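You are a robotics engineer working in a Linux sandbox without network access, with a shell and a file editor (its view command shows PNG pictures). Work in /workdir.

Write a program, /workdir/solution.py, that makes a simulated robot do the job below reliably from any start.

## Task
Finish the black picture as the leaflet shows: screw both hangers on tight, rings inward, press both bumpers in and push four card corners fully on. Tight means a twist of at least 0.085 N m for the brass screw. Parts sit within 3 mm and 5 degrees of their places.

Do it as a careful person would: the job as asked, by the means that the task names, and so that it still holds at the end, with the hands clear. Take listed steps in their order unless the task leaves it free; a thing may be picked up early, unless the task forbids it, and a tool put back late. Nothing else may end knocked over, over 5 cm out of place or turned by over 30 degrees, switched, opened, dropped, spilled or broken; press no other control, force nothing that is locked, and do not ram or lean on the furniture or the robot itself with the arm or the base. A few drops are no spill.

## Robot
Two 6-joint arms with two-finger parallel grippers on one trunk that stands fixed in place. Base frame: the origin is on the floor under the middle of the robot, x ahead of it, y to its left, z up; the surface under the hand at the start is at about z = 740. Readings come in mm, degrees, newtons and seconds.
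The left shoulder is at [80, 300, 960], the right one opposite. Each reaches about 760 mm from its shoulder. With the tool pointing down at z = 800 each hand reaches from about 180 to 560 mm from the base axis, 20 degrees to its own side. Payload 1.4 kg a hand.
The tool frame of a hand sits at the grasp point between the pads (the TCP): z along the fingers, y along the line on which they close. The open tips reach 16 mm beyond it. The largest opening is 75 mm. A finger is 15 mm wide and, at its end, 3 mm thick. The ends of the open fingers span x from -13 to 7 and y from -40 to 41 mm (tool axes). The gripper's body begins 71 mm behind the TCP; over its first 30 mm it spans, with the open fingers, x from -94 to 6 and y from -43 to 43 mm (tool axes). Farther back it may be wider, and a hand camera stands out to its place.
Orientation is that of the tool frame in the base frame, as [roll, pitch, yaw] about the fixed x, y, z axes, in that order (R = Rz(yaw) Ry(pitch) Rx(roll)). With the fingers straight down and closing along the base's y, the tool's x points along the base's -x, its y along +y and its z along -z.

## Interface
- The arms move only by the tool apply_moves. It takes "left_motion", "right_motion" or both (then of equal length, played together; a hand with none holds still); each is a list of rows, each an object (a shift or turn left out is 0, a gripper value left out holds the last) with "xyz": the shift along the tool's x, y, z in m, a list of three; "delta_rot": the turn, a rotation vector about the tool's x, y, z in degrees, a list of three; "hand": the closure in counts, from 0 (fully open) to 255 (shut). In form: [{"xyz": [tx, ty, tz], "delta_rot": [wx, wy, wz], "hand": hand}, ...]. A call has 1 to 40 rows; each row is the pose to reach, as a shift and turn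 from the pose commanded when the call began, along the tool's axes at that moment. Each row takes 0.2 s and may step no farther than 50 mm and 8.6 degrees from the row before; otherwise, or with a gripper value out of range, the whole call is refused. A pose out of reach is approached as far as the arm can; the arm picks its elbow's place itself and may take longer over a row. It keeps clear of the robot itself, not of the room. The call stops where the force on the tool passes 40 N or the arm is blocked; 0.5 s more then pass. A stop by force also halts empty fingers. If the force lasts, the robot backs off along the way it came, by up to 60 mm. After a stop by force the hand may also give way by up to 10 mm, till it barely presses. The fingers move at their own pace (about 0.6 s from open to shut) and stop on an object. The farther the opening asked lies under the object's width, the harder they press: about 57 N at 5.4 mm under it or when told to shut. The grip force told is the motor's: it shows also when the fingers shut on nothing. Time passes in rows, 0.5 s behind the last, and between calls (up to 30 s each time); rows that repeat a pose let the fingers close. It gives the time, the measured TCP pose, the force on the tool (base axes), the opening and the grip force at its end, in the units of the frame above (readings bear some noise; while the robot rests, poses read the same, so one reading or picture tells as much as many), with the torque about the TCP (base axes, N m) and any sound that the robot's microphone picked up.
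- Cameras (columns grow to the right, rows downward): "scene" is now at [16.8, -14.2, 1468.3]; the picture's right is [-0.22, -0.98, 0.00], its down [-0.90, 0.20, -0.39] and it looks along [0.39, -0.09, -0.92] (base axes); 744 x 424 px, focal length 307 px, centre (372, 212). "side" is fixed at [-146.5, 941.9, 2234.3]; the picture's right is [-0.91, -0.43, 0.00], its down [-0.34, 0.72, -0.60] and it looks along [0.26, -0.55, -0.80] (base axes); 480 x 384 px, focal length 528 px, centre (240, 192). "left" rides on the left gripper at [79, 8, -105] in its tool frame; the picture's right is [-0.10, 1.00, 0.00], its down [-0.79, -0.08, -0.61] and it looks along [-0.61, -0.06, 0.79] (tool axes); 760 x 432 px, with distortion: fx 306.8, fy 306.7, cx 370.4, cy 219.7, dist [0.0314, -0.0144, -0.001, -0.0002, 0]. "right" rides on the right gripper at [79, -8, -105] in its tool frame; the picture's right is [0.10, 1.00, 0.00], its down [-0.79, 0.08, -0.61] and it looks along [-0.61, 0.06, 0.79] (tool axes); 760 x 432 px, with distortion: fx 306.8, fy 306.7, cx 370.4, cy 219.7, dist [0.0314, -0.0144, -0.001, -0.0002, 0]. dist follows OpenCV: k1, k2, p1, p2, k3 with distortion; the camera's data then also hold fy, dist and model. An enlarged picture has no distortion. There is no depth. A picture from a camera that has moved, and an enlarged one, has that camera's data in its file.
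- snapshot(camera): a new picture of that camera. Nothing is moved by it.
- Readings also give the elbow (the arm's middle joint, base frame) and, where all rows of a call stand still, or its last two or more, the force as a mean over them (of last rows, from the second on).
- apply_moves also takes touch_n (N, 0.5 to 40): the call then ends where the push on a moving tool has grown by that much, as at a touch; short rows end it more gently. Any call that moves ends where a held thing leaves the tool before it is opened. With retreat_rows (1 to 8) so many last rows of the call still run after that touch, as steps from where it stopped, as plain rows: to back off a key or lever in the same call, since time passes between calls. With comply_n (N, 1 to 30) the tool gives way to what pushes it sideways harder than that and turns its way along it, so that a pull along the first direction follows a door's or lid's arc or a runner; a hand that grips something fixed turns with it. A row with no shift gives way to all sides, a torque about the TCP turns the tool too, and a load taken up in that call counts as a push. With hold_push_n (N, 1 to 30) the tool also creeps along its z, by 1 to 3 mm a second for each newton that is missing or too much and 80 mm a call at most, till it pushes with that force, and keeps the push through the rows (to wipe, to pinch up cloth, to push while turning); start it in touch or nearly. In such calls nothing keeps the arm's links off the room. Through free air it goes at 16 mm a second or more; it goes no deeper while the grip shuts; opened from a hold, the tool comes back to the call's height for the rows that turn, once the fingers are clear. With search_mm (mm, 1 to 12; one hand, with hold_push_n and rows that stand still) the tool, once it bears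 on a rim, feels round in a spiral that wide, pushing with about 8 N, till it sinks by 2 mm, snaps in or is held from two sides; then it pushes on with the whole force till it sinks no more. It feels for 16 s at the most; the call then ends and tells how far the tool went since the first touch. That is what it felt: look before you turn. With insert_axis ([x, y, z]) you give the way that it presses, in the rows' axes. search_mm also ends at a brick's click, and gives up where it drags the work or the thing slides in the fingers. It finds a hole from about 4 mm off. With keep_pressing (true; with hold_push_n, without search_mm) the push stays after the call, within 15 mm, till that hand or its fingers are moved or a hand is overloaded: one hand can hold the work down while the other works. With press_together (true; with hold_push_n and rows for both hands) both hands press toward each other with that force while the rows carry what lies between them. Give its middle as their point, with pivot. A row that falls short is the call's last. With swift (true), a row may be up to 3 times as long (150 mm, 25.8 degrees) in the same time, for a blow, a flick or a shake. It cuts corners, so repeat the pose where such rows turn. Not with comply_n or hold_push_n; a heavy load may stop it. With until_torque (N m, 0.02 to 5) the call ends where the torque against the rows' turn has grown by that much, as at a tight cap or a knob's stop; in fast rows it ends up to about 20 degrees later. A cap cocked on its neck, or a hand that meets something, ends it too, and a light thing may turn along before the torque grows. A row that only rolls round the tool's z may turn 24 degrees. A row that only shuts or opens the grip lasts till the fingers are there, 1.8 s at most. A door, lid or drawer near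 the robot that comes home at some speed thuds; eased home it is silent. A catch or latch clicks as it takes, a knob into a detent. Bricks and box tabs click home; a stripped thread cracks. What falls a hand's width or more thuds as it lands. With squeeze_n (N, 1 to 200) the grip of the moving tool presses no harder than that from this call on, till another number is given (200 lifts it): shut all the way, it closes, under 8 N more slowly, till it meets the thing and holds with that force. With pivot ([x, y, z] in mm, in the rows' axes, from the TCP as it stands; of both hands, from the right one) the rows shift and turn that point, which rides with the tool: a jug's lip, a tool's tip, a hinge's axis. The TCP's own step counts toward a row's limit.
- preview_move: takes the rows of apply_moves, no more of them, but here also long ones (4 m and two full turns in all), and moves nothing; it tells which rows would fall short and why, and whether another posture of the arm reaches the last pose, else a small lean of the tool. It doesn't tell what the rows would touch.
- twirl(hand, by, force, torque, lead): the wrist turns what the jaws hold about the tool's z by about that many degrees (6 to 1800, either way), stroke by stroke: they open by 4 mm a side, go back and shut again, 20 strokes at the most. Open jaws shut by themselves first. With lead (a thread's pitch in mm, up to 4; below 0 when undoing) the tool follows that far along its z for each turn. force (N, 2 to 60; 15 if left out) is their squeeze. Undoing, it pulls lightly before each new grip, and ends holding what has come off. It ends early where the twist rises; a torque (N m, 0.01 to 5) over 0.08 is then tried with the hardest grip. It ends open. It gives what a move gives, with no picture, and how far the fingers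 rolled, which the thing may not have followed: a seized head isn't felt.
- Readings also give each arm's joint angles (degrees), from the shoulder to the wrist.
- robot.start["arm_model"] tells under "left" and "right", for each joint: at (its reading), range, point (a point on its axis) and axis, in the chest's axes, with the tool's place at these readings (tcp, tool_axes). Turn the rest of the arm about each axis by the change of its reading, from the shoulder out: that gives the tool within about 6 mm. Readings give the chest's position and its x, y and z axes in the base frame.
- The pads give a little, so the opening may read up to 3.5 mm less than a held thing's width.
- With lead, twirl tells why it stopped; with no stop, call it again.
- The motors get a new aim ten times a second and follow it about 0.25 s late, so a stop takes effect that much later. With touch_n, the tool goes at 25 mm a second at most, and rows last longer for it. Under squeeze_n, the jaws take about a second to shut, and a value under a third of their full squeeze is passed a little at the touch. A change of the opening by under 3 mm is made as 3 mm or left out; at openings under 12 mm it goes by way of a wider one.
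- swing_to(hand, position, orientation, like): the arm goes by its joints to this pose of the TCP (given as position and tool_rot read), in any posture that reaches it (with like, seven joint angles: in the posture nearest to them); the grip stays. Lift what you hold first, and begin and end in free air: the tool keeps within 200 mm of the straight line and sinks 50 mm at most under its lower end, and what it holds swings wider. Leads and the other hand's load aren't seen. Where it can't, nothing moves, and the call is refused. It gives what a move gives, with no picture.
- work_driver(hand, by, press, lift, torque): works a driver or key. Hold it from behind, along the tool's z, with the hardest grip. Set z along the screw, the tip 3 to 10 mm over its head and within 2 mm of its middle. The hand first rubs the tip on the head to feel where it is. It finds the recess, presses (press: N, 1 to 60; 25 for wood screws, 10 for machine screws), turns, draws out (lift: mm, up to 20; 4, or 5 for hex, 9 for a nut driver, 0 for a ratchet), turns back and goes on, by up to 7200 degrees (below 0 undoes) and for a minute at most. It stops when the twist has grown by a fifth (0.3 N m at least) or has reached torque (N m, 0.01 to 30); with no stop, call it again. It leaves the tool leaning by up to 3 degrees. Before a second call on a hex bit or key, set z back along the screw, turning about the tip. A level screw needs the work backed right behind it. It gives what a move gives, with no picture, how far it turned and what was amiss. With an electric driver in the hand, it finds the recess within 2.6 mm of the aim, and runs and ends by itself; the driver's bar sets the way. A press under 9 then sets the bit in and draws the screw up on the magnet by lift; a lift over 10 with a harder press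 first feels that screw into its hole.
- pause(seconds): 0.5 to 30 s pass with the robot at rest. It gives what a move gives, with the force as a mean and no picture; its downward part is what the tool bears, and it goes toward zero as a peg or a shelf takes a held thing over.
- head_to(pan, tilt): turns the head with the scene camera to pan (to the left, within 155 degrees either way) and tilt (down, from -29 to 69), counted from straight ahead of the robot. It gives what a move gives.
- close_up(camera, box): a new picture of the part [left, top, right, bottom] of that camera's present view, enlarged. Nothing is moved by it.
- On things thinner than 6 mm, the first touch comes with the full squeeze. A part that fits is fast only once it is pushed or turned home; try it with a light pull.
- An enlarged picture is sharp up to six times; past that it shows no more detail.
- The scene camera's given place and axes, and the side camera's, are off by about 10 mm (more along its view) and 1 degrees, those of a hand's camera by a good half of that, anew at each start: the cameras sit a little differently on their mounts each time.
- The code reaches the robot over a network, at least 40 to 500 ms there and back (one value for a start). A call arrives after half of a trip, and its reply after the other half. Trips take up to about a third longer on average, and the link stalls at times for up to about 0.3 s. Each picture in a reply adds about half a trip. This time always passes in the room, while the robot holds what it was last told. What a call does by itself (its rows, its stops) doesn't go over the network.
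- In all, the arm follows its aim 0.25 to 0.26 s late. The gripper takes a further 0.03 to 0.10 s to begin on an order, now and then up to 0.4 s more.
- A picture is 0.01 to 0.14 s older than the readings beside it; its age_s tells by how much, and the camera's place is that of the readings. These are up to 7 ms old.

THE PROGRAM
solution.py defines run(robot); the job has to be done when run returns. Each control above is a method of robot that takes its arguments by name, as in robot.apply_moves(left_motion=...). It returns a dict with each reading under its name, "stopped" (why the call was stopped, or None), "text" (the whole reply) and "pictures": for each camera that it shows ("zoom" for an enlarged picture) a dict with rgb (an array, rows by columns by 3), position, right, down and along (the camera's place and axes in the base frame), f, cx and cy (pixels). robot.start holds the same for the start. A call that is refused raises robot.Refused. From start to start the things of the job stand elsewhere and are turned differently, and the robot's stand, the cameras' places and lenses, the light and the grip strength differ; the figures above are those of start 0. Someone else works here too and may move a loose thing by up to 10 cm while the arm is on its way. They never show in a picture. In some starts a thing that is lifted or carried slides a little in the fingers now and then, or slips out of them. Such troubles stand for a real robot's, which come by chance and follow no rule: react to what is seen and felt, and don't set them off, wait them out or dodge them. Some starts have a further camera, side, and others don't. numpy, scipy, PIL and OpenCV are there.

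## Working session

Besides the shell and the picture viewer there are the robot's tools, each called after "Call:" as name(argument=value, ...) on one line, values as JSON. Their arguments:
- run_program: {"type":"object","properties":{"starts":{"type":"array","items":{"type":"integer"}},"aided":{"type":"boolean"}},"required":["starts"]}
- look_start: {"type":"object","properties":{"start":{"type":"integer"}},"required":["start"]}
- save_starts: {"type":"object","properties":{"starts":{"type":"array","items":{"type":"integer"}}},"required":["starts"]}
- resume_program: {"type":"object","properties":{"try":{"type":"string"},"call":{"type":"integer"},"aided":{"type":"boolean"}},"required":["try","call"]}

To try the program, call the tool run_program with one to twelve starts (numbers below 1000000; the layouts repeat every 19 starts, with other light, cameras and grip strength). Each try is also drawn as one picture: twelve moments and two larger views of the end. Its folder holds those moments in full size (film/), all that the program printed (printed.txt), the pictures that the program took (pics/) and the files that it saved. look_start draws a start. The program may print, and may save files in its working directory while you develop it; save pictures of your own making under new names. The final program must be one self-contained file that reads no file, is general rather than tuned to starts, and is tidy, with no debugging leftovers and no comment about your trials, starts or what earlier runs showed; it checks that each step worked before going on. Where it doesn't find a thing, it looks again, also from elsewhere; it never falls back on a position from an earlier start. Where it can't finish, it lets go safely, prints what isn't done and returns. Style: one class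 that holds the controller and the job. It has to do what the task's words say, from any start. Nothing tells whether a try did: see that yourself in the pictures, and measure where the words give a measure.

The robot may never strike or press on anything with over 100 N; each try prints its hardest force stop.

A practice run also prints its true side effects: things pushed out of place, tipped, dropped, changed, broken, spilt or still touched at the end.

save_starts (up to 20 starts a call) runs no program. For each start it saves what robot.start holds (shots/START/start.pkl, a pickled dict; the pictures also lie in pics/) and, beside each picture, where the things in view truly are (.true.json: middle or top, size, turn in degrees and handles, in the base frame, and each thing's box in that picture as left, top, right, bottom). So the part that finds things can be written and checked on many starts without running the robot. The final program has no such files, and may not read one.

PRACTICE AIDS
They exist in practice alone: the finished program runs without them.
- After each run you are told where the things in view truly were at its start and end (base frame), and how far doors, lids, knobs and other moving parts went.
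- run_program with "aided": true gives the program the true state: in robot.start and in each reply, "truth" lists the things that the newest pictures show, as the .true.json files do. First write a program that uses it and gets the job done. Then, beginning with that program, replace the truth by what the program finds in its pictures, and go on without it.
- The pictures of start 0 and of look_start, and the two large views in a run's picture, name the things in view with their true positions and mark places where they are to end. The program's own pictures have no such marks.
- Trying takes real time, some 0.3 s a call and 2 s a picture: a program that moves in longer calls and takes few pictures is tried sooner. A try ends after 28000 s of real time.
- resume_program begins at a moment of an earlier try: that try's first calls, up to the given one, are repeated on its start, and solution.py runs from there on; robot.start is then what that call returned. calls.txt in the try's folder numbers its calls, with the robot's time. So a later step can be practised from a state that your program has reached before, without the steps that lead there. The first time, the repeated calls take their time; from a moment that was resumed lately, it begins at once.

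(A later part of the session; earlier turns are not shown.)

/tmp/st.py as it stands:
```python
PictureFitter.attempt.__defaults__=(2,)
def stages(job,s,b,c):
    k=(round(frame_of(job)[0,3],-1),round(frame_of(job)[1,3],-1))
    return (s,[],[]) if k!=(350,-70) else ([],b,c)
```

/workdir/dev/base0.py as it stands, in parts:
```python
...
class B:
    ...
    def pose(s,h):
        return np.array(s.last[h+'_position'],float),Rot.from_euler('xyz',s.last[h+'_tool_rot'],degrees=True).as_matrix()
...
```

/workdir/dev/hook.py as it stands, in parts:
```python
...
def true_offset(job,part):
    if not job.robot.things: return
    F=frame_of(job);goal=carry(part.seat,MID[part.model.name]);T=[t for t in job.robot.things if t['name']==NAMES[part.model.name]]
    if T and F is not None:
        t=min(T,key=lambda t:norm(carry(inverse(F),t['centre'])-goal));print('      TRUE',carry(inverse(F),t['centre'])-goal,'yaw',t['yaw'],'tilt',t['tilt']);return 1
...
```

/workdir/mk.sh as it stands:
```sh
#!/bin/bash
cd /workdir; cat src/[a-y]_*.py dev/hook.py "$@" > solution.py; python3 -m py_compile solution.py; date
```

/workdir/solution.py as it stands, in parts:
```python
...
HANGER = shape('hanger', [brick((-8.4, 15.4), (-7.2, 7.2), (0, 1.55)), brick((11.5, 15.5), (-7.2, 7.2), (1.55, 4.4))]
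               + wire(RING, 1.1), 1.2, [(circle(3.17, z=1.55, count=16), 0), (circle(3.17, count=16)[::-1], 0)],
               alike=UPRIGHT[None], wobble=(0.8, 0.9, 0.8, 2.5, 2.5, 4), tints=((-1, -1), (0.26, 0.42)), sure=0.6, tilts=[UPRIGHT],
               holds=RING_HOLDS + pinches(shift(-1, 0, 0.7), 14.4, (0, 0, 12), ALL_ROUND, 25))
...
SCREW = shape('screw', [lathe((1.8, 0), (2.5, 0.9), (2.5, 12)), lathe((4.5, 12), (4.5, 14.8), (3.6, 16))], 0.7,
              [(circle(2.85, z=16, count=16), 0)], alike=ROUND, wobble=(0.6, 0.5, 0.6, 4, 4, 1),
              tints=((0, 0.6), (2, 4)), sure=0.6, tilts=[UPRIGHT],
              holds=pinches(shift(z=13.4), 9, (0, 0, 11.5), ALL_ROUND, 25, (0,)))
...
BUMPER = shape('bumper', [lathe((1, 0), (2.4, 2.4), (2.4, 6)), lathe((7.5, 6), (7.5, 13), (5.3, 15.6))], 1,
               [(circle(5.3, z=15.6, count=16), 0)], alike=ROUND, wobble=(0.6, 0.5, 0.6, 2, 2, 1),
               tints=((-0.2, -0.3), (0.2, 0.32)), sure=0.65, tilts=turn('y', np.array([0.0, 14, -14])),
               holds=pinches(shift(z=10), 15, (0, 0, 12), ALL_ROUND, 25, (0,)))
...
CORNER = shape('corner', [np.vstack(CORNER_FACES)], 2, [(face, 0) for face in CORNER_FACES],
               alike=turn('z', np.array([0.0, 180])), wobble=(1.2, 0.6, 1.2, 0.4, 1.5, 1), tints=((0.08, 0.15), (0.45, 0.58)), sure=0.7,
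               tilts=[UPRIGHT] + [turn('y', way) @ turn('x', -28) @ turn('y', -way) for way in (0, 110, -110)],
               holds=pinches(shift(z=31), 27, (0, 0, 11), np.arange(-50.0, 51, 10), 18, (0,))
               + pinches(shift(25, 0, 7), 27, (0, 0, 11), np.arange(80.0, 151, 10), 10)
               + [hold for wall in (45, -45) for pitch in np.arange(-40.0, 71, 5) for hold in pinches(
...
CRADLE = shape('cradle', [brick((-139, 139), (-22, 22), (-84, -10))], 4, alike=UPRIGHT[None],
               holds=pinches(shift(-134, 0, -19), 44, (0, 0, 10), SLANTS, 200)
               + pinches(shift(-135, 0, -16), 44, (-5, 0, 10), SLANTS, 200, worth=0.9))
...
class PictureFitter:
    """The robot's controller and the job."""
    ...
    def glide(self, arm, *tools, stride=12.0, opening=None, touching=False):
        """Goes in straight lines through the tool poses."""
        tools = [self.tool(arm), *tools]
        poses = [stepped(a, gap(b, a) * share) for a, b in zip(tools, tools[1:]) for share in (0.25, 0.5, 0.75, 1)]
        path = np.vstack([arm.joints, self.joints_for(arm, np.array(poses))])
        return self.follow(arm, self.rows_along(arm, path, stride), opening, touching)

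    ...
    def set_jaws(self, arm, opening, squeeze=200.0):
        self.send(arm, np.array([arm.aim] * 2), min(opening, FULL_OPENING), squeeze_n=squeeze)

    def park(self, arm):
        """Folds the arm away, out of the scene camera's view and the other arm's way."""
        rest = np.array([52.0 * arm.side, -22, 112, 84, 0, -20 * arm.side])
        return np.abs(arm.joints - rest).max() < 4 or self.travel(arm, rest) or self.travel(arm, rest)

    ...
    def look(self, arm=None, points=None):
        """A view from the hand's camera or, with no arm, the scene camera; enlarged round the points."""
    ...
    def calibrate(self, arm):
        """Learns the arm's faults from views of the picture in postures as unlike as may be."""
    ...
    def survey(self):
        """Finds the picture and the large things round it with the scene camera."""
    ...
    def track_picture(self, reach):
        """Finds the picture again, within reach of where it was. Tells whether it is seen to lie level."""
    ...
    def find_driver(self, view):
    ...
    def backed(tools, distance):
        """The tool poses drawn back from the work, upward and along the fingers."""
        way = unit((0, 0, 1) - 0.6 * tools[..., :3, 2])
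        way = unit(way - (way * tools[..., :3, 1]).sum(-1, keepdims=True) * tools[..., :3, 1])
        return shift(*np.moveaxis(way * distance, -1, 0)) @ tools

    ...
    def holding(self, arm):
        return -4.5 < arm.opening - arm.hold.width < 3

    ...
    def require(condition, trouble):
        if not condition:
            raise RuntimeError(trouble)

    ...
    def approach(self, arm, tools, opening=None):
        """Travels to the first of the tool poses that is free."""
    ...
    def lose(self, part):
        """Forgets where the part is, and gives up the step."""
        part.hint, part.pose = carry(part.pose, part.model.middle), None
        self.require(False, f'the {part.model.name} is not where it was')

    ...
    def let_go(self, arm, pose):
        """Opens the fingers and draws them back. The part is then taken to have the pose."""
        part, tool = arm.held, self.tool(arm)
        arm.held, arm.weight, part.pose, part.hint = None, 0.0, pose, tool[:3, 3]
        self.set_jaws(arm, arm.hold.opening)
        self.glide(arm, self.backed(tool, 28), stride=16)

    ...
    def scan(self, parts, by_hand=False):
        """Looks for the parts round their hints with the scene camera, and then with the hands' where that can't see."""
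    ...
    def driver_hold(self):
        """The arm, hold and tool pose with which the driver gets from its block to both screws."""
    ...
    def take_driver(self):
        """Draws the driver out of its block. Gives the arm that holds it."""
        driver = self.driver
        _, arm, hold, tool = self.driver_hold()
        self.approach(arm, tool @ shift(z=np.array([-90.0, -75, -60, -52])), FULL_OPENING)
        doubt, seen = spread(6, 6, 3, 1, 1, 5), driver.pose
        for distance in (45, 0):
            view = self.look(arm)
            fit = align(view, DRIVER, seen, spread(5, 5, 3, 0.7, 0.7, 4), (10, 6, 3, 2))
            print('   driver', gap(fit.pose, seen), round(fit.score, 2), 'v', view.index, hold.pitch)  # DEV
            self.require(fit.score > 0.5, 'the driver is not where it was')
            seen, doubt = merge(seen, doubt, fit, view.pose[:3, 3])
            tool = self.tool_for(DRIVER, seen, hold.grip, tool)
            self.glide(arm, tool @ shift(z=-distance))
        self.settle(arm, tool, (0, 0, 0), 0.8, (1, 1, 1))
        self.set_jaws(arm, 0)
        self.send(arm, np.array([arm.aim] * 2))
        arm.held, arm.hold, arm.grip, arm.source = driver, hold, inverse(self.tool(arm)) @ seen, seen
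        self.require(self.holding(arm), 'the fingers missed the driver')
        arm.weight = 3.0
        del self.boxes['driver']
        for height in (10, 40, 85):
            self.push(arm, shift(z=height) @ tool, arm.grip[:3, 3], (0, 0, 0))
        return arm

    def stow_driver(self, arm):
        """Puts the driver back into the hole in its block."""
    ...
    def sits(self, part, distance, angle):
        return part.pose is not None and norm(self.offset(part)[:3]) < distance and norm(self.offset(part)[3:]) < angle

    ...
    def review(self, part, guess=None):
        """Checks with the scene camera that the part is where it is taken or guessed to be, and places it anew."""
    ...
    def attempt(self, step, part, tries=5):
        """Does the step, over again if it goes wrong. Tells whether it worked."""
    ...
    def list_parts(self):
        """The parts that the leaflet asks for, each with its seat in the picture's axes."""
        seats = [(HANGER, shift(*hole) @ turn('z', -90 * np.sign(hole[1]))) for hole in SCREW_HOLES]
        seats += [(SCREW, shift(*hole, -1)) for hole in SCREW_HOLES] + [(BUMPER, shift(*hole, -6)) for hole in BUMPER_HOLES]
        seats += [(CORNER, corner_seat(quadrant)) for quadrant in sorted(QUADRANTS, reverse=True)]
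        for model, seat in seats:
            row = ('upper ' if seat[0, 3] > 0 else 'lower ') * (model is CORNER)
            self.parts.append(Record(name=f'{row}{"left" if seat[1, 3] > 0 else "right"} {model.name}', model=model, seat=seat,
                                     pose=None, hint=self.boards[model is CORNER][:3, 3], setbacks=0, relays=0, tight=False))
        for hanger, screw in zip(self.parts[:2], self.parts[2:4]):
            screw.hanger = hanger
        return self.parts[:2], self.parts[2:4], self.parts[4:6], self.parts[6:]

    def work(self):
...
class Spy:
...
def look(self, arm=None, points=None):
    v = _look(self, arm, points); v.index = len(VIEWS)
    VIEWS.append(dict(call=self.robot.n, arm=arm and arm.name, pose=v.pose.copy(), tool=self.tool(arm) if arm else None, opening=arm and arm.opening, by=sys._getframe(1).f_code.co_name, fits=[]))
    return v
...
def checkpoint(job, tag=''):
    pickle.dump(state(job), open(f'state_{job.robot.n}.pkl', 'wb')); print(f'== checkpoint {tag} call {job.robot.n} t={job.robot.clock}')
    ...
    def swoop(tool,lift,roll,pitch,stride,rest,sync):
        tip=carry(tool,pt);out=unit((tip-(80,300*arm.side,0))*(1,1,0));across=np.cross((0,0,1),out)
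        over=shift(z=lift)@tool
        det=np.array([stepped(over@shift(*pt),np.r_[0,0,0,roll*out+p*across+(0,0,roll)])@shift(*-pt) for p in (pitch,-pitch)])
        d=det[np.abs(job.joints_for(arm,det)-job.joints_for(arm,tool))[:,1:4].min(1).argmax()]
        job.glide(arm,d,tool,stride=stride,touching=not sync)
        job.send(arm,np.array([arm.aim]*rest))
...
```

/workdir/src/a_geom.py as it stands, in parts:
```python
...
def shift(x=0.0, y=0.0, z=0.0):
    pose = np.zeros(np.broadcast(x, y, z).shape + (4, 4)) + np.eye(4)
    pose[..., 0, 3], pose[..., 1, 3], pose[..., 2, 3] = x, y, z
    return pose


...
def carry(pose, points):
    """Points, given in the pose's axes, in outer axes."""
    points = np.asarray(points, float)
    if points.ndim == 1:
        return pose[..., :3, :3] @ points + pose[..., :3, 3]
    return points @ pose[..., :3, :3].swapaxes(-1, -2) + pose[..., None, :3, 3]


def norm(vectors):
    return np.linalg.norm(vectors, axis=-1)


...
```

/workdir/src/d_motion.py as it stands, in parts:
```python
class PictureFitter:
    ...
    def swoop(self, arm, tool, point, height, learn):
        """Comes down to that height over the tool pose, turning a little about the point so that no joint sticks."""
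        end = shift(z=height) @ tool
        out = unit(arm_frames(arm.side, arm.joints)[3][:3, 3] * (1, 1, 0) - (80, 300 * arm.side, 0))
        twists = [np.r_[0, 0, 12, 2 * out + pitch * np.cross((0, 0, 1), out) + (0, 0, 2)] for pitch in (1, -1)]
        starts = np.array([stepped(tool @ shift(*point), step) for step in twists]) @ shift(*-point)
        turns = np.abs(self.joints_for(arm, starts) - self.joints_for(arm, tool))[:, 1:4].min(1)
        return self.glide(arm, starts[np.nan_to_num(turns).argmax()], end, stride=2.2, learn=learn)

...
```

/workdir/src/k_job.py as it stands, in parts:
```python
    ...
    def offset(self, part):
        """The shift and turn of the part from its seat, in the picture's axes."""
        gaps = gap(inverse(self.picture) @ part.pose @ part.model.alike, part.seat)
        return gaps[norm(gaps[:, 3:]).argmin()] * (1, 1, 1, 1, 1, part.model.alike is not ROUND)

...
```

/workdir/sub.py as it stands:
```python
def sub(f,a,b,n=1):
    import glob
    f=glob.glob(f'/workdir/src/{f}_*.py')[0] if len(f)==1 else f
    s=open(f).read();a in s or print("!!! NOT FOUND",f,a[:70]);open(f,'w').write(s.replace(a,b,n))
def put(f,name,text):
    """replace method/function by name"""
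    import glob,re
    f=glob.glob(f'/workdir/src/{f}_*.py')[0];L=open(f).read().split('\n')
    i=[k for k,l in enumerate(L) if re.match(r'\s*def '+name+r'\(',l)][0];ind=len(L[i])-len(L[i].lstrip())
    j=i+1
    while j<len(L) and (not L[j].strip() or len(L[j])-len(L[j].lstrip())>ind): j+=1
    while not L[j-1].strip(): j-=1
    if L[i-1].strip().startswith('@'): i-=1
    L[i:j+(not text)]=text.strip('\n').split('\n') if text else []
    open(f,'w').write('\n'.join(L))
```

```bash
cd /workdir && python3 - <<'E'
exec(open('/workdir/sub.py').read())
sub('d','np.nan_to_num(turns).argmax()','turns.argmax()')
E
grep -h ">> #" runs/*/out.txt | sed 's/>> #[0-9]*//; s/[0-9.]\+/N/g' | sort | uniq -c | sort -rn | cut -c1-200 | head -20; grep -c SLID runs/03*/out.txt | grep -v ":0"; cat src/i_find.py; sed -n '/def survey/,$p' src/f_survey.py; sed -n '1,/def place_picture/p' src/f_survey.py
```

```text
    194     stops so far: N, the hardest at N N
     13     stopped in row N (right hand): the arm was blocked; the commanded pose is now the measured one
      7     heard: click
      5     heard: snap
      3     right hand out of reach, approached as far as the arm can: row N (row N: the arm would meet the other arm; short by N mm and N degrees)
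      2     stops so far: N
      2     stopped in row N (right hand): the force on the tool passed its limit at N N (the readings are from after the stop); the commanded pose is now the measured one
      1     right hand out of reach, approached as far as the arm can: row N (row N: the arm can't take that pose from this posture; short by N mm and N degrees)
      1     left hand out of reach, approached as far as the arm can: row N (row N: the arm would meet the other arm; short by N mm and N degrees)
      1     heard: crack
runs/033_start17/out.txt:12
runs/034_start12/out.txt:10
runs/034_start2/out.txt:8
runs/034_start4/out.txt:1
runs/035_start0/out.txt:7
runs/035_start14/out.txt:1
runs/035_start8/out.txt:1
    # ------------------------------------------------------------ finding the loose parts

    def box_corners(self, box):
        return carry(inverse(box[0]), brick(*np.c_[-box[1], box[1]]))

    def mask_room(self, view):
        """Hides the arms and the tall things in the view."""
        tall = [SHELF] + [box for name, box in self.boxes.items() if name in ('leaflet', 'driver', 'block')]
        pieces = [self.box_corners(box) for box in tall]
        for arm in self.arms:
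            _, shoulder, elbow, _ = arm_frames(arm.side, arm.joints)
            if norm(view.pose[:3, 3] - self.tool(arm)[:3, 3]) > 160:
                balls = np.vstack([np.c_[self.spheres(arm, arm.joints)], beads(shoulder - (0, 0, 50), elbow, 7, 45)])
                pieces += [ball[:3] + circle(ball[3] + 4) @ view.pose[:3, :3].T for ball in balls]
        for piece in pieces:
            piece = np.linspace(piece[:, None], piece, 9).reshape(-1, 3) if len(piece) == 8 else piece
            ahead = carry(inverse(view.pose), piece)[:, 2] > 25
            hide(view, [piece[ahead]] if ahead.sum() > 2 else [])
        return view

    def level_under(self, points):
        """The height of what a part would rest on at these places."""
        levels = np.full(np.shape(points)[:-1], TABLE_Z)
        for name in ('parts board', 'corner board', 'rack', 'block', 'picture'):
            top = self.box_corners(self.boxes[name])[1::2, 2].mean()
            levels[self.box_distance(self.boxes[name], points * (1, 1, 0) + (0, 0, top - 2)) < 0] = top
        return levels

    def footings(self, view, pixel, model):
        """The places at which the part could stand to show at the pixel."""
        places, around = [], np.vstack([np.zeros(3), circle(0.4 * model.radius + 2, count=6)])
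        line = np.vstack([on_level(view, pixel, z) for z in np.arange(TABLE_Z, PICTURE_Z + 30, 4)])
        for level in np.unique(self.level_under(line[:, None] + around)):
            middle = on_level(view, pixel, level + 0.45 * model.radius + 2)[0]
            if level in self.level_under(middle + around) and self.in_sight(view.pose[:3, 3], middle, ('fence',), -6):
                places.append(shift(*middle[:2], level))
        return places

    @staticmethod
    def shows_stem(view, pose):
        """Whether a bumper on end has its stem up; its other end is smooth."""
        middle = carry(pose, (0, 0, 10.8)) + (0, 0, 5.3)
        near = aimed_view(view, middle, np.clip(5.3 * unit(view.pose[:3, 3] - middle)[2] - 1.5, 1.3, 2.9), 0.4)
        shade = np.log(blur(near.image.mean(2), 0.8) + 8)
        ramp = np.c_[np.indices(shade.shape).reshape(2, -1).T, np.ones(shade.size)]
        return np.std(shade.ravel() - ramp @ np.linalg.pinv(ramp) @ shade.ravel()) > 0.05

    def identify(self, view, model, pixel, guess=None):
        """The best fit of the part near the pixel, posed like the guess or resting in any way."""
        best, cases = Record(score=0.0), [] if guess is None else [(guess[None], -0.06)]
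        for (rank, rest), place in itertools.product(enumerate(model.rests), self.footings(view, pixel, model)):
            yaws = np.arange(0.0, 360 / len(model.alike) if abs(rest[2, 2]) > 0.99 else 360, 12 if model.radius > 15 else 20)
            cases.append((place @ turn('z', yaws) @ rest, 0.08 if rank and model.alike is ROUND else 0))
        reach, level = (0.8 * model.radius, 7) if guess is None else (17, 1.5)
        for poses, handicap in cases:
            for rough, start in search(view, model, poses, reach, model.pitch / 2, 2, level):
                if rough < max(0.25, 0.6 * best.score):
                    continue
                fit = align(view, model, start, spread(2, 2, 2 / level, 2, 2, 6), self.reaches(view, model, start))
                agreement, colour = likeness(view, model, fit.pose)
                fit.model, fit.score = model, 0.35 * fit.score * fit.seen + 0.65 * agreement - handicap
                fit.score -= 2 * norm(np.clip(tints(colour), *model.tints) - tints(colour))
                if model is BUMPER and abs(start[2, 2]) > 0.95 and unit((view.pose - start)[:3, 3])[2] > 0.6:
                    fit.score += max(handicap, 0) - 0.35 * (self.shows_stem(view, fit.pose) != (start[2, 2] < 0))
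                best = max(best, fit, key=lambda fit: fit.score)
        return best

    @staticmethod
    def busy_spots(view):
        """The pixels round which edges run many ways."""
        grain = norm(on_level(view, np.array(view.hidden.shape[::-1]) / 2, BOARD_Z) - view.pose[:3, 3])[0] / view.focal[0]
        field = edge_field(view.image, 5.0) * (view.hidden == 0)
        size, real, imaginary = np.moveaxis(blur(np.dstack([abs(field), field.real, field.imag]), 4 / grain), -1, 0)
        busy = size - np.hypot(real, imaginary)
        peaks = (busy == cv2.dilate(busy, np.ones((int(18 / grain),) * 2))) & (busy > 0.22) & (view.hidden == 0)
        return np.argwhere(peaks)[np.argsort(-busy[peaks]), ::-1].astype(float)[:14]

    def spot(self, view, models):
        """Fits of the models to whatever stands out in the view and is not known."""
        fits = []
        for pixel in self.busy_spots(self.mask_parts(self.mask_room(view))):
            for model in models:
                fit = self.identify(view, model, pixel)
                if fit.score > model.sure - 0.15:
                    print('   spot', model.name, fit.pose[:3, 3], fit.pose[2, 2].round(2), round(fit.score, 2), 'v', view.index)  # DEV
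                    fits.append(fit)
                if fit.score > 0.75:
                    break
        return fits

    def claim(self, fits, allowance):
        """Gives the best of the fits to the parts whose places aren't known."""
        for fit in sorted(fits, key=lambda fit: -fit.score):
            model, middle = fit.model, carry(fit.pose, fit.model.middle)
            doubt = 0.1 * sum(norm(middle - place) < 12 for place in self.let_downs)
            taken = any(norm(middle - carry(part.pose, part.model.middle)) < 0.55 * (model.radius + part.model.radius)
                        for part in self.parts if part.pose is not None and {model.name, part.model.name} != {'hanger', 'screw'})
            missing = [part for part in self.parts if part.model is model and part.pose is None]
            if missing and not taken and fit.score - doubt > model.sure - allowance:
                min(missing, key=lambda part: norm(part.hint - middle)).pose = fit.pose

    def scan(self, parts, by_hand=False):
        """Looks for the parts round their hints with the scene camera, and then with the hands' where that can't see."""
        models = [model for model in (SCREW, BUMPER, HANGER, CORNER) if any(part.model is model for part in parts)]
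        radius = max(model.radius for model in models)
        places = carry(self.picture, brick(np.arange(-260, 221, 20), np.arange(-560, 521, 20), (0,)))
        places[:, 2] = self.level_under(places) + 8
        chance = sum(np.exp(-(norm((places - part.hint)[:, :2]) / 170)**2) for part in parts if part.pose is None)
        unseen, fits = np.ones(len(places), bool), []
        for hand_held, reach in ((False, 55 + 1.8 * radius), (True, 60 + radius))[:1 + by_hand]:
            untried = unseen & (hand_held | self.in_sight(np.broadcast_to(self.scene_pose[:3, 3], places.shape), places, margin=0))
            for _ in range(9):
                wanted = [model for model in models if any(part.model is model and part.pose is None for part in parts)]
                gain = (norm(places[:, None] - places[untried]) < 1.1 * reach) @ (chance * untried)[untried]
                if not wanted or gain.max() < 0.5:
                    break
                centre = places[gain.argmax()]
                untried &= norm(places - centre) > 0.7 * reach
                arm = self.peer(centre, (230.0, 280.0)) if hand_held else None
                if hand_held and not arm:
                    continue
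                view = self.look(arm, centre + brick((-reach, reach), (-reach, reach), (0,)))
                fits += self.spot(view, wanted)
                self.claim(fits, 0)
                shown = in_view(view, project(view, places[:, None] + circle(radius, count=6))).all(1)
                unseen &= ~(shown & self.in_sight(np.broadcast_to(view.pose[:3, 3], places.shape), places, margin=0))
                untried &= unseen
            self.claim(fits, 0.15)

    def peer(self, point, distances):
        """Takes a hand's camera to where it looks down on the point. Gives the arm, or None."""
        for arm in sorted(self.arms, key=lambda arm: -arm.side * point[1]):
            self.park(self.other(arm))
            joints, cameras = self.viewpoints(arm, point, distances, 18)
            if len(joints) and self.travel(arm, joints[(300 * cameras[:, 2, 2] + self.effort(arm, joints)).argmin()], FULL_OPENING):
                return arm
        return None

    def survey(self):
        """Finds the picture and the large things round it with the scene camera."""
        self.set_box('unknown', np.eye(4), (100, -1500, 0), (1500, 1500, TABLE_Z + 245))
        for arm in self.arms:
            self.park(arm)
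        del self.boxes['unknown']
        for pan, tilt in ((-6, 60), (-6, 52), (15, 55), (-25, 55)):
            self.take_in(self.robot.head_to(pan=pan, tilt=tilt))
            self.scene_pose = None
            view = self.look()
            self.scene_pose = view.pose
            if self.find_picture(view) and self.find_furniture(view):
                return True
        return False

    def find_picture(self, view):
        """Finds the picture by its tape. It lies level at a known height, which corrects the camera's pose."""
        plan, places = plan_view(view, PICTURE_Z, (50, -700), (1000, 700), 4)
        score, pose = match_pattern(tints(blur(plan, 0.8))[1], places, PICTURE_PATTERN, range(0, 360, 4))
        if score < 0.7:
            return False
        pose = align(view, PICTURE, pose, spread(10, 10, 20, 2, 2, 4), (5, 3, 2)).pose
        near = self.look(None, carry(pose, 1.15 * PICTURE.points))
        fit = align(near, PICTURE, pose, spread(5, 5, 10, 1, 1, 1), (6, 3, 2, 2))
        self.place_picture(fit.pose)
        self.scene_pose = view.pose = self.picture @ inverse(fit.pose) @ view.pose
        self.set_box('table', shift(z=TABLE_Z), (0, -1500, -60), (1500, 1500, 0))
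        return fit.score > 0.6

    def place_picture(self, pose):
        """Notes where the picture is; what is on it has gone with it."""
        pose = shift(*pose[:2, 3], PICTURE_Z) @ turn('z', heading(pose))
        for part in self.parts:
            if part.pose is not None and self.box_distance(self.boxes['picture'], part.pose[:3, 3]) < 20:
                part.pose = pose @ inverse(self.picture) @ part.pose
        self.picture = pose
        self.set_box('picture', pose, (*-PICTURE_HALF, -PICTURE_THICKNESS), (*PICTURE_HALF, 0))
        self.set_box('cradle', pose, CRADLE.points.min(0), CRADLE.points.max(0))
        self.set_box('cradle across', pose, (-22, -114, -84), (22, 114, -10))

    def track_picture(self, reach):
        """Finds the picture again, within reach of where it was. Tells whether it is seen to lie level."""
        view = self.mask_room(self.look(None, carry(self.picture, (1.1 + reach / 100) * PICTURE.points)))
        starts = [self.picture]
        if reach > 10:
            starts += [pose for _, pose in search(view, PICTURE, self.picture @ turn('z', np.arange(-40.0, 41, 2)), reach, 2.0)]
        else:
            self.mask_parts(view)
        fit = max((align(view, PICTURE, start, spread(4, 4, 0.02, 0.02, 0.02, 2), (10, 6, 3, 2)) for start in starts),
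                  key=lambda fit: fit.score)
        tilt = norm(gap(align(view, PICTURE, fit.pose, spread(2, 2, 3, 2, 2, 1), (12, 8, 5, 3, 2)).pose, fit.pose)[3:5])
        print('   track', gap(fit.pose, self.picture), round(fit.score, 2) * (tilt < 0.5), round(fit.seen, 2), 'tilt', round(tilt, 2), 'v', view.index)  # DEV
        level = fit.score > 0.5 and tilt < 1
        if level and fit.seen > 0.25:
            self.place_picture(fit.pose)
        return level

    @staticmethod
    def match(view, model, poses, reach, grain):
        """The best fit of a large upright thing near the poses."""
        fits = [align(view, model, pose, spread(8, 8, 2, 0.3, 0.3, 4), (4, 3, 2))
                for _, pose in search(view, model, poses, reach, grain, 3)]
        return max(fits, key=lambda fit: fit.score)

    def find_furniture(self, view):
        """Finds the two boards, the driver in its block and the leaflet."""
        plan, places = plan_view(view, BOARD_Z, self.picture[:2, 3] - (330, 620), self.picture[:2, 3] + (330, 620), 4)
        red, yellow = tints(blur(plan, 0.8))
        across = carry(inverse(self.picture), places)[..., 1]
        wood = (red > 0.09) & (red < 0.55) & (yellow > 0.4) & (np.abs(across) > 150)
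        grey = (yellow < np.median(yellow) - 0.1) & (red > np.median(red)) & (np.abs(across) > 150)
        grey &= np.abs(carry(inverse(self.picture), places)[..., 0]) < 170
        self.boards = []
        for model, mask in ((PARTS_BOARD, wood), (CORNER_BOARD, grey)):
            length, width, _ = model.points.max(0)
            _, pose = match_pattern(mask.astype(np.float32), places, [(-length, length, width, 1)],
                                    heading(self.picture) + np.arange(-30, 31, 3))
            fit = self.match(view, model, pose @ turn('z', np.arange(-6.0, 7, 2)), 40, 2.5)
            if fit.score < 0.35:
                return False
            near = self.look(None, carry(fit.pose, model.points))
            hide(near, [self.box_corners(SHELF)])
            fit = align(near, model, fit.pose, spread(3, 3, 0.5, 0.2, 0.2, 1), (6, 4, 2))
            print('   board', round(fit.score, 2), round(fit.seen, 2), fit.pose[2, 3].round(1))  # DEV
            self.boards.append(fit.pose)
            self.set_box(model.name, fit.pose, model.points.min(0), model.points.max(0))
        self.set_box('rack', self.boards[0], (-21, -94, 0), (9, 79, 6))
        self.set_box('fence', self.picture, (-600, -900, -200), (800, -590, 800))
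        fit = self.match(view, LEAFLET, self.picture @ shift(240, 0, TABLE_Z - PICTURE_Z)
                         @ turn('z', np.arange(-24.0, 25, 2)), 130, 4.0)
        self.set_box('leaflet', fit.pose @ LEAFLET_LEAN, (-4, -220, 0), (60, 220, 308))
        self.leaflet = fit
        return self.find_driver(view)

    def find_driver(self, view):
        red, yellow = tints(blur(view.image, 0.8))
        for patch in patches((red > 0.55) & (yellow > 0.7), 3, 100):
            middle = on_level(view, patch.mean(0), BOARD_Z + 175)[0]
            if norm(middle[:2] - self.boards[0][:2, 3]) < 220:
                break
        else:
            return False
        pose = shift(*middle[:2], self.boards[0][2, 3] + 6) @ turn('z', heading(self.boards[0]))
        near = self.look(None, carry(pose, brick((-50, 50), (-70, 70), (0, 225))))
        self.driver = self.match(near, DRIVER, pose @ turn('z', np.arange(-40.0, 41, 5)), 40, 1.2)
        self.driver.name, self.driver.model = 'driver', DRIVER
        pose = shift(*self.driver.pose[:2, 3], self.boards[0][2, 3]) @ turn('z', heading(self.boards[0]))
        self.block = self.match(near, BLOCK, pose @ turn('z', np.arange(-15.0, 16, 3)), 25, 1.2)
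        self.set_box('block', self.block.pose, BLOCK.points.min(0), BLOCK.points.max(0))
        self.set_box('driver', self.driver.pose, *DRIVER.room)
        return self.driver.score > 0.3

    # ------------------------------------------------------------ the table

    def survey(self):
        """Finds the picture and the large things round it with the scene camera."""
        self.set_box('unknown', np.eye(4), (100, -1500, 0), (1500, 1500, TABLE_Z + 245))
        for arm in self.arms:
            self.park(arm)
        del self.boxes['unknown']
        for pan, tilt in ((-6, 60), (-6, 52), (15, 55), (-25, 55)):
            self.take_in(self.robot.head_to(pan=pan, tilt=tilt))
            self.scene_pose = None
            view = self.look()
            self.scene_pose = view.pose
            if self.find_picture(view) and self.find_furniture(view):
                return True
        return False

    def find_picture(self, view):
        """Finds the picture by its tape. It lies level at a known height, which corrects the camera's pose."""
        plan, places = plan_view(view, PICTURE_Z, (50, -700), (1000, 700), 4)
        score, pose = match_pattern(tints(blur(plan, 0.8))[1], places, PICTURE_PATTERN, range(0, 360, 4))
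        if score < 0.7:
            return False
        pose = align(view, PICTURE, pose, spread(10, 10, 20, 2, 2, 4), (5, 3, 2)).pose
        near = self.look(None, carry(pose, 1.15 * PICTURE.points))
        fit = align(near, PICTURE, pose, spread(5, 5, 10, 1, 1, 1), (6, 3, 2, 2))
        self.place_picture(fit.pose)
        self.scene_pose = view.pose = self.picture @ inverse(fit.pose) @ view.pose
        self.set_box('table', shift(z=TABLE_Z), (0, -1500, -60), (1500, 1500, 0))
        return fit.score > 0.6

    def place_picture(self, pose):
```

```bash
cd /workdir && sed -n '/def effort/,$p' src/e_look.py | tail -64; grep -n "swoop\|gauge" src/*.py | cut -c1-110
```

```text
        return norm(joints - arm.joints)

    # ------------------------------------------------------------ calibration

    def sight_picture(self, arm):
        """Measures where the hand's camera sees the picture, and corrects the arm's model by it."""
        view = self.look(arm, carry(self.picture, 1.1 * PICTURE.points) if arm.sightings else None)
        guesses = [stepped(self.picture, (0, 0, z, 0, 0, yaw)) for z in range(-24, 25, 12) for yaw in range(-9, 10, 3)]
        starts = [self.picture] + [match[1] for match in search(view, PICTURE, guesses, 60, 3.0, 5)]
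        fit = max((align(view, PICTURE, start, spread(20, 20, 20, 6, 6, 6), (18, 12, 8, 5, 3, 2)) for start in starts),
                  key=lambda fit: fit.score)
        if fit.score < 0.65 or fit.seen < 0.4:
            return False
        arm.sightings.append(Record(joints=arm.joints, slack=arm.slack[0], seen=inverse(view.pose) @ fit.pose,
                                    place=self.picture, weight=whitener(fit.doubt + ARM_SCATTER)))
        self.fit_faults(arm)
        return True

    def sight_fingers(self, arm):
        """Measures where the hand's camera sees its own open fingertips."""
        view = self.look(arm, carry(self.tool(arm), brick((-5, 15), (-58, 58), (0, 20))))
        view.pose, view.hidden[:] = arm.mount, 0
        starts = search(view, FINGERS, shift(*np.outer(arm.mount[:3, 3], np.arange(-0.18, 0.19, 0.012))), 24, 0.5, 3, 1)
        fit = max((align(view, FINGERS, start, spread(8, 8, 8, 1, 1, 1), (12, 8, 5, 3, 2)) for _, start in starts),
                  key=lambda fit: fit.score)
        if fit.score > 0.4:
            arm.finger_sighting = Record(seen=inverse(arm.mount) @ fit.pose,
                                         weight=whitener(fit.doubt + spread(0.05, 0.05, 0.05, 0.7, 1.5, 0.4)))
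            self.fit_faults(arm)

    def fit_faults(self, arm):
        joints, slack, seen, place, weight = (np.array([getattr(sighting, key) for sighting in arm.sightings])
                                              for key in ('joints', 'slack', 'seen', 'place', 'weight'))

        def misfit(faults):
            mount = arm.mount @ twist(faults[MOUNT])
            errors = gap(self.tool(arm, joints, faults, slack) @ mount @ seen, place)
            parts = [np.einsum('nij,nj->ni', weight, errors).ravel(), (faults - FAULT_MEAN) / FAULT_SPREAD]
            if arm.finger_sighting:
                parts.append(arm.finger_sighting.weight @ gap(mount @ arm.finger_sighting.seen, np.eye(4)))
            return np.concatenate(parts)

        arm.faults = least_squares(misfit, arm.faults, x_scale=FAULT_SPREAD, loss='soft_l1', f_scale=2.5,
                                   ftol=1e-4, max_nfev=30).x

    def calibrate(self, arm):
        """Learns the arm's faults from views of the picture in postures as unlike as may be."""
        self.park(self.other(arm))
        visited = []
        for _ in range(12):
            joints, cameras = self.viewpoints(arm, self.picture[:3, 3], (250.0, 310.0), 8)
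            if visited:
                novelty = norm((joints[:, None] - visited) * (2, 1.5, 1, 1, 1.5, 0.7)).min(1)
                merit = np.minimum(novelty, 90) - 0.2 * self.effort(arm, joints)
            else:
                merit = -self.effort(arm, joints) - 200 * cameras[:, 2, 2]
            visited.append(joints[merit.argmax()])
            if self.travel(arm, visited[-1], FULL_OPENING) and self.sight_picture(arm) and not arm.finger_sighting:
                self.sight_fingers(arm)
            arm.calibrated = len(arm.sightings) >= 3 and bool(arm.finger_sighting)
            if len(arm.sightings) >= 6 and arm.calibrated:
                break
        return arm.calibrated

src/d_motion.py:259:    def swoop(self, arm, tool, point, height, learn):
src/h_handle.py:158:            self.require(self.swoop(arm, tool, point, height, learn), 'something is in the
src/h_handle.py:159:            print('   swoop', gap(self.tool(arm) @ arm.grip, tool @ arm.grip)[:3], '#', se
src/h_handle.py:163:    def gauge(self, arm, goal, rehearsals):
src/h_handle.py:166:        print('   gauge', place - goal[:3, 3])  # DEV
src/j_driver.py:115:                self.swoop(arm, shift(*trim - error) @ tool, tip, 4, learn)
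src/j_driver.py:119:            self.swoop(arm, aim, tip, -5.5, 0)
src/k_job.py:63:        self.gauge(arm, hanger.seat, (1, 1 / 2))
src/k_job.py:82:        self.gauge(arm, besides[self.ease(arm, ways, arm.opening, (screw.name,)).argmax()], (1
```

```bash
cd /workdir && cat > /tmp/e.py <<'E'
exec(open('/workdir/sub.py').read())
put('l','recover','''    def put_back(self, arm):
        """Empties the hand: what it holds goes back to where it came from."""
        if not self.holding(arm):
            arm.held.pose, arm.held.hint, arm.held, arm.weight = None, self.tool(arm)[:3, 3], None, 0.0
            self.set_jaws(arm, arm.hold.width + 12)
        elif arm.held is self.driver:
            self.stow_driver(arm)
        else:
            if norm((arm.source - self.tool(arm))[:3, 3]) > 15:
                self.approach(arm, [self.backed(arm.source, 25), self.backed(arm.source, 40)])
                self.swoop(arm, arm.source, arm.grip[:3, 3], 7, 1)
            self.glide(arm, shift(z=0.5) @ arm.source, stride=3, learn=0)
            self.let_go(arm, None)

    def recover(self):
        """Puts back what is held, clears the view and finds again what the hands were near."""
        hands = np.array([self.tool(arm)[:3, 3] for arm in self.arms])
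        for arm in self.arms:
            if arm.held:
                self.put_back(arm)
        for arm in self.arms:
            if not self.park(arm):
                self.glide(arm, self.backed(self.tool(arm), 30))
                self.park(arm)
        self.require(self.track_picture(5) or self.track_picture(120), 'the picture is not seen to lie level')
        for part in self.parts:
            if part.pose is not None and not part.tight and norm(hands - part.pose[:3, 3]).min() < 110:
                self.review(part)
            if part.pose is None and norm(part.hint - carry(self.picture @ part.seat, part.model.middle)) < 35:
                self.review(part, self.picture @ part.seat)
        lost = [part for part in self.parts if part.pose is None]
        for group in ([part for part in lost if (part.model is CORNER) == large] for large in (False, True)):
            if group:
                self.scan(group, by_hand=True)
''')
put('l','attempt','''    def attempt(self, step, part, tries=6):
        """Does the step, over again if it goes wrong."""
        for _ in range(tries):
            try:
                if self.upset or part.pose is None:
                    self.recover()
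                self.upset = False
                print('STEP', step.__name__, part.name, '#', self.robot.n, self.robot.clock)  # DEV
                return step(part)
            except (RuntimeError, self.robot.Refused) as trouble:
                print(f'{part.name}: {trouble}')
                trouble_seen(self)  # DEV
                self.upset = True
                part.setbacks += 1
''')
put('l','work','''    def done(self, part):
        return part.tight if part.model in (SCREW, BUMPER) else self.sits(part, 3, 5)

    def inspect(self, part):
        """Looks at the fitted part once more, with the hands clear."""
        for arm in self.arms:
            self.require(not arm.held and self.park(arm), 'the hands are not clear')
        self.review(part)

    def prepare(self):
        """Finds everything, learns the arms' faults and gets the picture within reach."""
        self.require(self.survey(), 'the picture, the boards and the driver are not all found')
        self.list_parts()
        self.scan(self.kind(HANGER, SCREW, BUMPER))
        self.scan(self.kind(CORNER))
        for arm in self.arms[::-1]:
            self.require(self.calibrate(arm), f"the {arm.name} hand's camera does not find the picture")
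        checkpoint(self)  # DEV
        self.attempt(self.draw_picture, Record(name='cradle', model=CRADLE, pose=self.picture, setbacks=0), 2)

    def run(self):
        try:
            self.prepare()
        except (RuntimeError, self.robot.Refused) as trouble:
            print(f'Nothing is done: {trouble}.')
            return
        for _ in range(2):
            for step, model in ((self.mount_hanger, SCREW), (self.tighten, SCREW),
                                (self.fit_bumper, BUMPER), (self.fit_corner, CORNER)):
                for part in self.kind(model):
                    if skipped(self, step, part): continue  # DEV
                    if not self.done(part):
                        self.attempt(step, part)
                self.upset = self.upset or any(arm.held for arm in self.arms)
            for part in self.kind(HANGER, CORNER):
                self.attempt(self.inspect, part, 2)
            undone = [part.name for part in self.parts if not self.done(part)]
            if not undone:
                print('The picture is finished.')
                return
            if STAGES != 'msbc': break  # DEV
        print('Not done:', ', '.join(undone))
''')
sub('l','''        for hanger, screw in zip(self.parts[:2], self.parts[2:4]):
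            screw.hanger = hanger
        return self.parts[:2], self.parts[2:4], self.parts[4:6], self.parts[6:]
''','''        for hanger, screw in zip(self.kind(HANGER), self.kind(SCREW)):
            screw.hanger = hanger

    def kind(self, *models):
        return [part for part in self.parts if part.model in models]
''')
sub('j','''        driver = self.driver
        _, arm, hold, tool = self.driver_hold()''','''        if self.driver.pose is None and not self.find_driver(self.look()):
            self.driver.pose = None
            self.require(False, 'the driver is not found')
        driver = self.driver
        _, arm, hold, tool = self.driver_hold()''')
sub('j','''            self.require(fit.score > 0.5, 'the driver is not where it was')
''','''            if fit.score < 0.5:
                self.lose(driver)
''')
E
python3 /tmp/e.py; sed -n 1,30p src/a_geom.py
cat > src/z_run.py <<'E'


def run(robot):
    PictureFitter(robot).run()
E
cat > final.sh <<'E'
#!/bin/bash
cd /workdir; cat src/*.py | grep -v '# DEV$' > solution.py; python3 -m py_compile solution.py; python3 -m pyflakes solution.py 2>/dev/null; wc -l solution.py; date
E
chmod +x final.sh
python3 - <<'E'
s=open('/workdir/dev/full.py').read()
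print(s[-700:])
E
```

```text
"""Fits hangers, screws, bumpers and card corners to the black picture.

Lengths are in mm and angles in degrees. A pose is a 4 x 4 matrix; most
helpers also take stacks of them.
"""
import itertools
import operator
from types import SimpleNamespace as Record

import cv2
import numpy as np
from scipy.optimize import least_squares
from scipy.sparse.csgraph import dijkstra
from scipy.spatial import ConvexHull
from scipy.spatial.transform import Rotation


# ---------------------------------------------------------------- poses

def turn(axis, degrees):
    """The turn about 'x', 'y' or 'z'."""
    angle = np.radians(degrees)
    i, j = {'x': (1, 2), 'y': (2, 0), 'z': (0, 1)}[axis]
    pose = np.zeros(np.shape(angle) + (4, 4)) + np.eye(4)
    pose[..., i, i] = pose[..., j, j] = np.cos(angle)
    pose[..., j, i] = np.sin(angle)
    pose[..., i, j] = -pose[..., j, i]
    return pose


def stages(job,s,b,c): return s*('s' in STAGES),b*('b' in STAGES),c*('c' in STAGES)
def experiment(robot):
    job=PictureFitter(robot)
    try: job.work()
    finally:
        checkpoint(job)
        for p in job.parts: print('FINAL',p.name,None if p.pose is None else job.offset(p),p.setbacks);true_offset(job,p)
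```

```bash
cd /workdir && python3 - <<'E'
s=open('/workdir/dev/full.py').read()
s=s[:s.index('def stages(')]+'''STAGES='msbc';MAXT=8
def skipped(job,step,part): return {'mount_hanger':'m','tighten':'s','fit_bumper':'b','fit_corner':'c'}[step.__name__] not in STAGES
def trouble_seen(job):
    print('TROUBLE');checkpoint(job);job.troubles=getattr(job,'troubles',0)+1
    if job.troubles>=MAXT: raise KeyError('too many troubles')
def experiment(robot):
    job=PictureFitter(robot)
    try: job.run()
    finally:
        checkpoint(job)
        for p in job.parts: print('FINAL',p.name,None if p.pose is None else job.offset(p),p.setbacks);true_offset(job,p)
'''
open('/workdir/dev/full.py','w').write(s)
E
echo "STAGES='ms';MAXT=5" > /tmp/st.py; ./final.sh; ./mk.sh dev/full.py /tmp/st.py
```

```text
2097 solution.py
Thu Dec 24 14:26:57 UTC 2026
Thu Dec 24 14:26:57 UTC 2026
```

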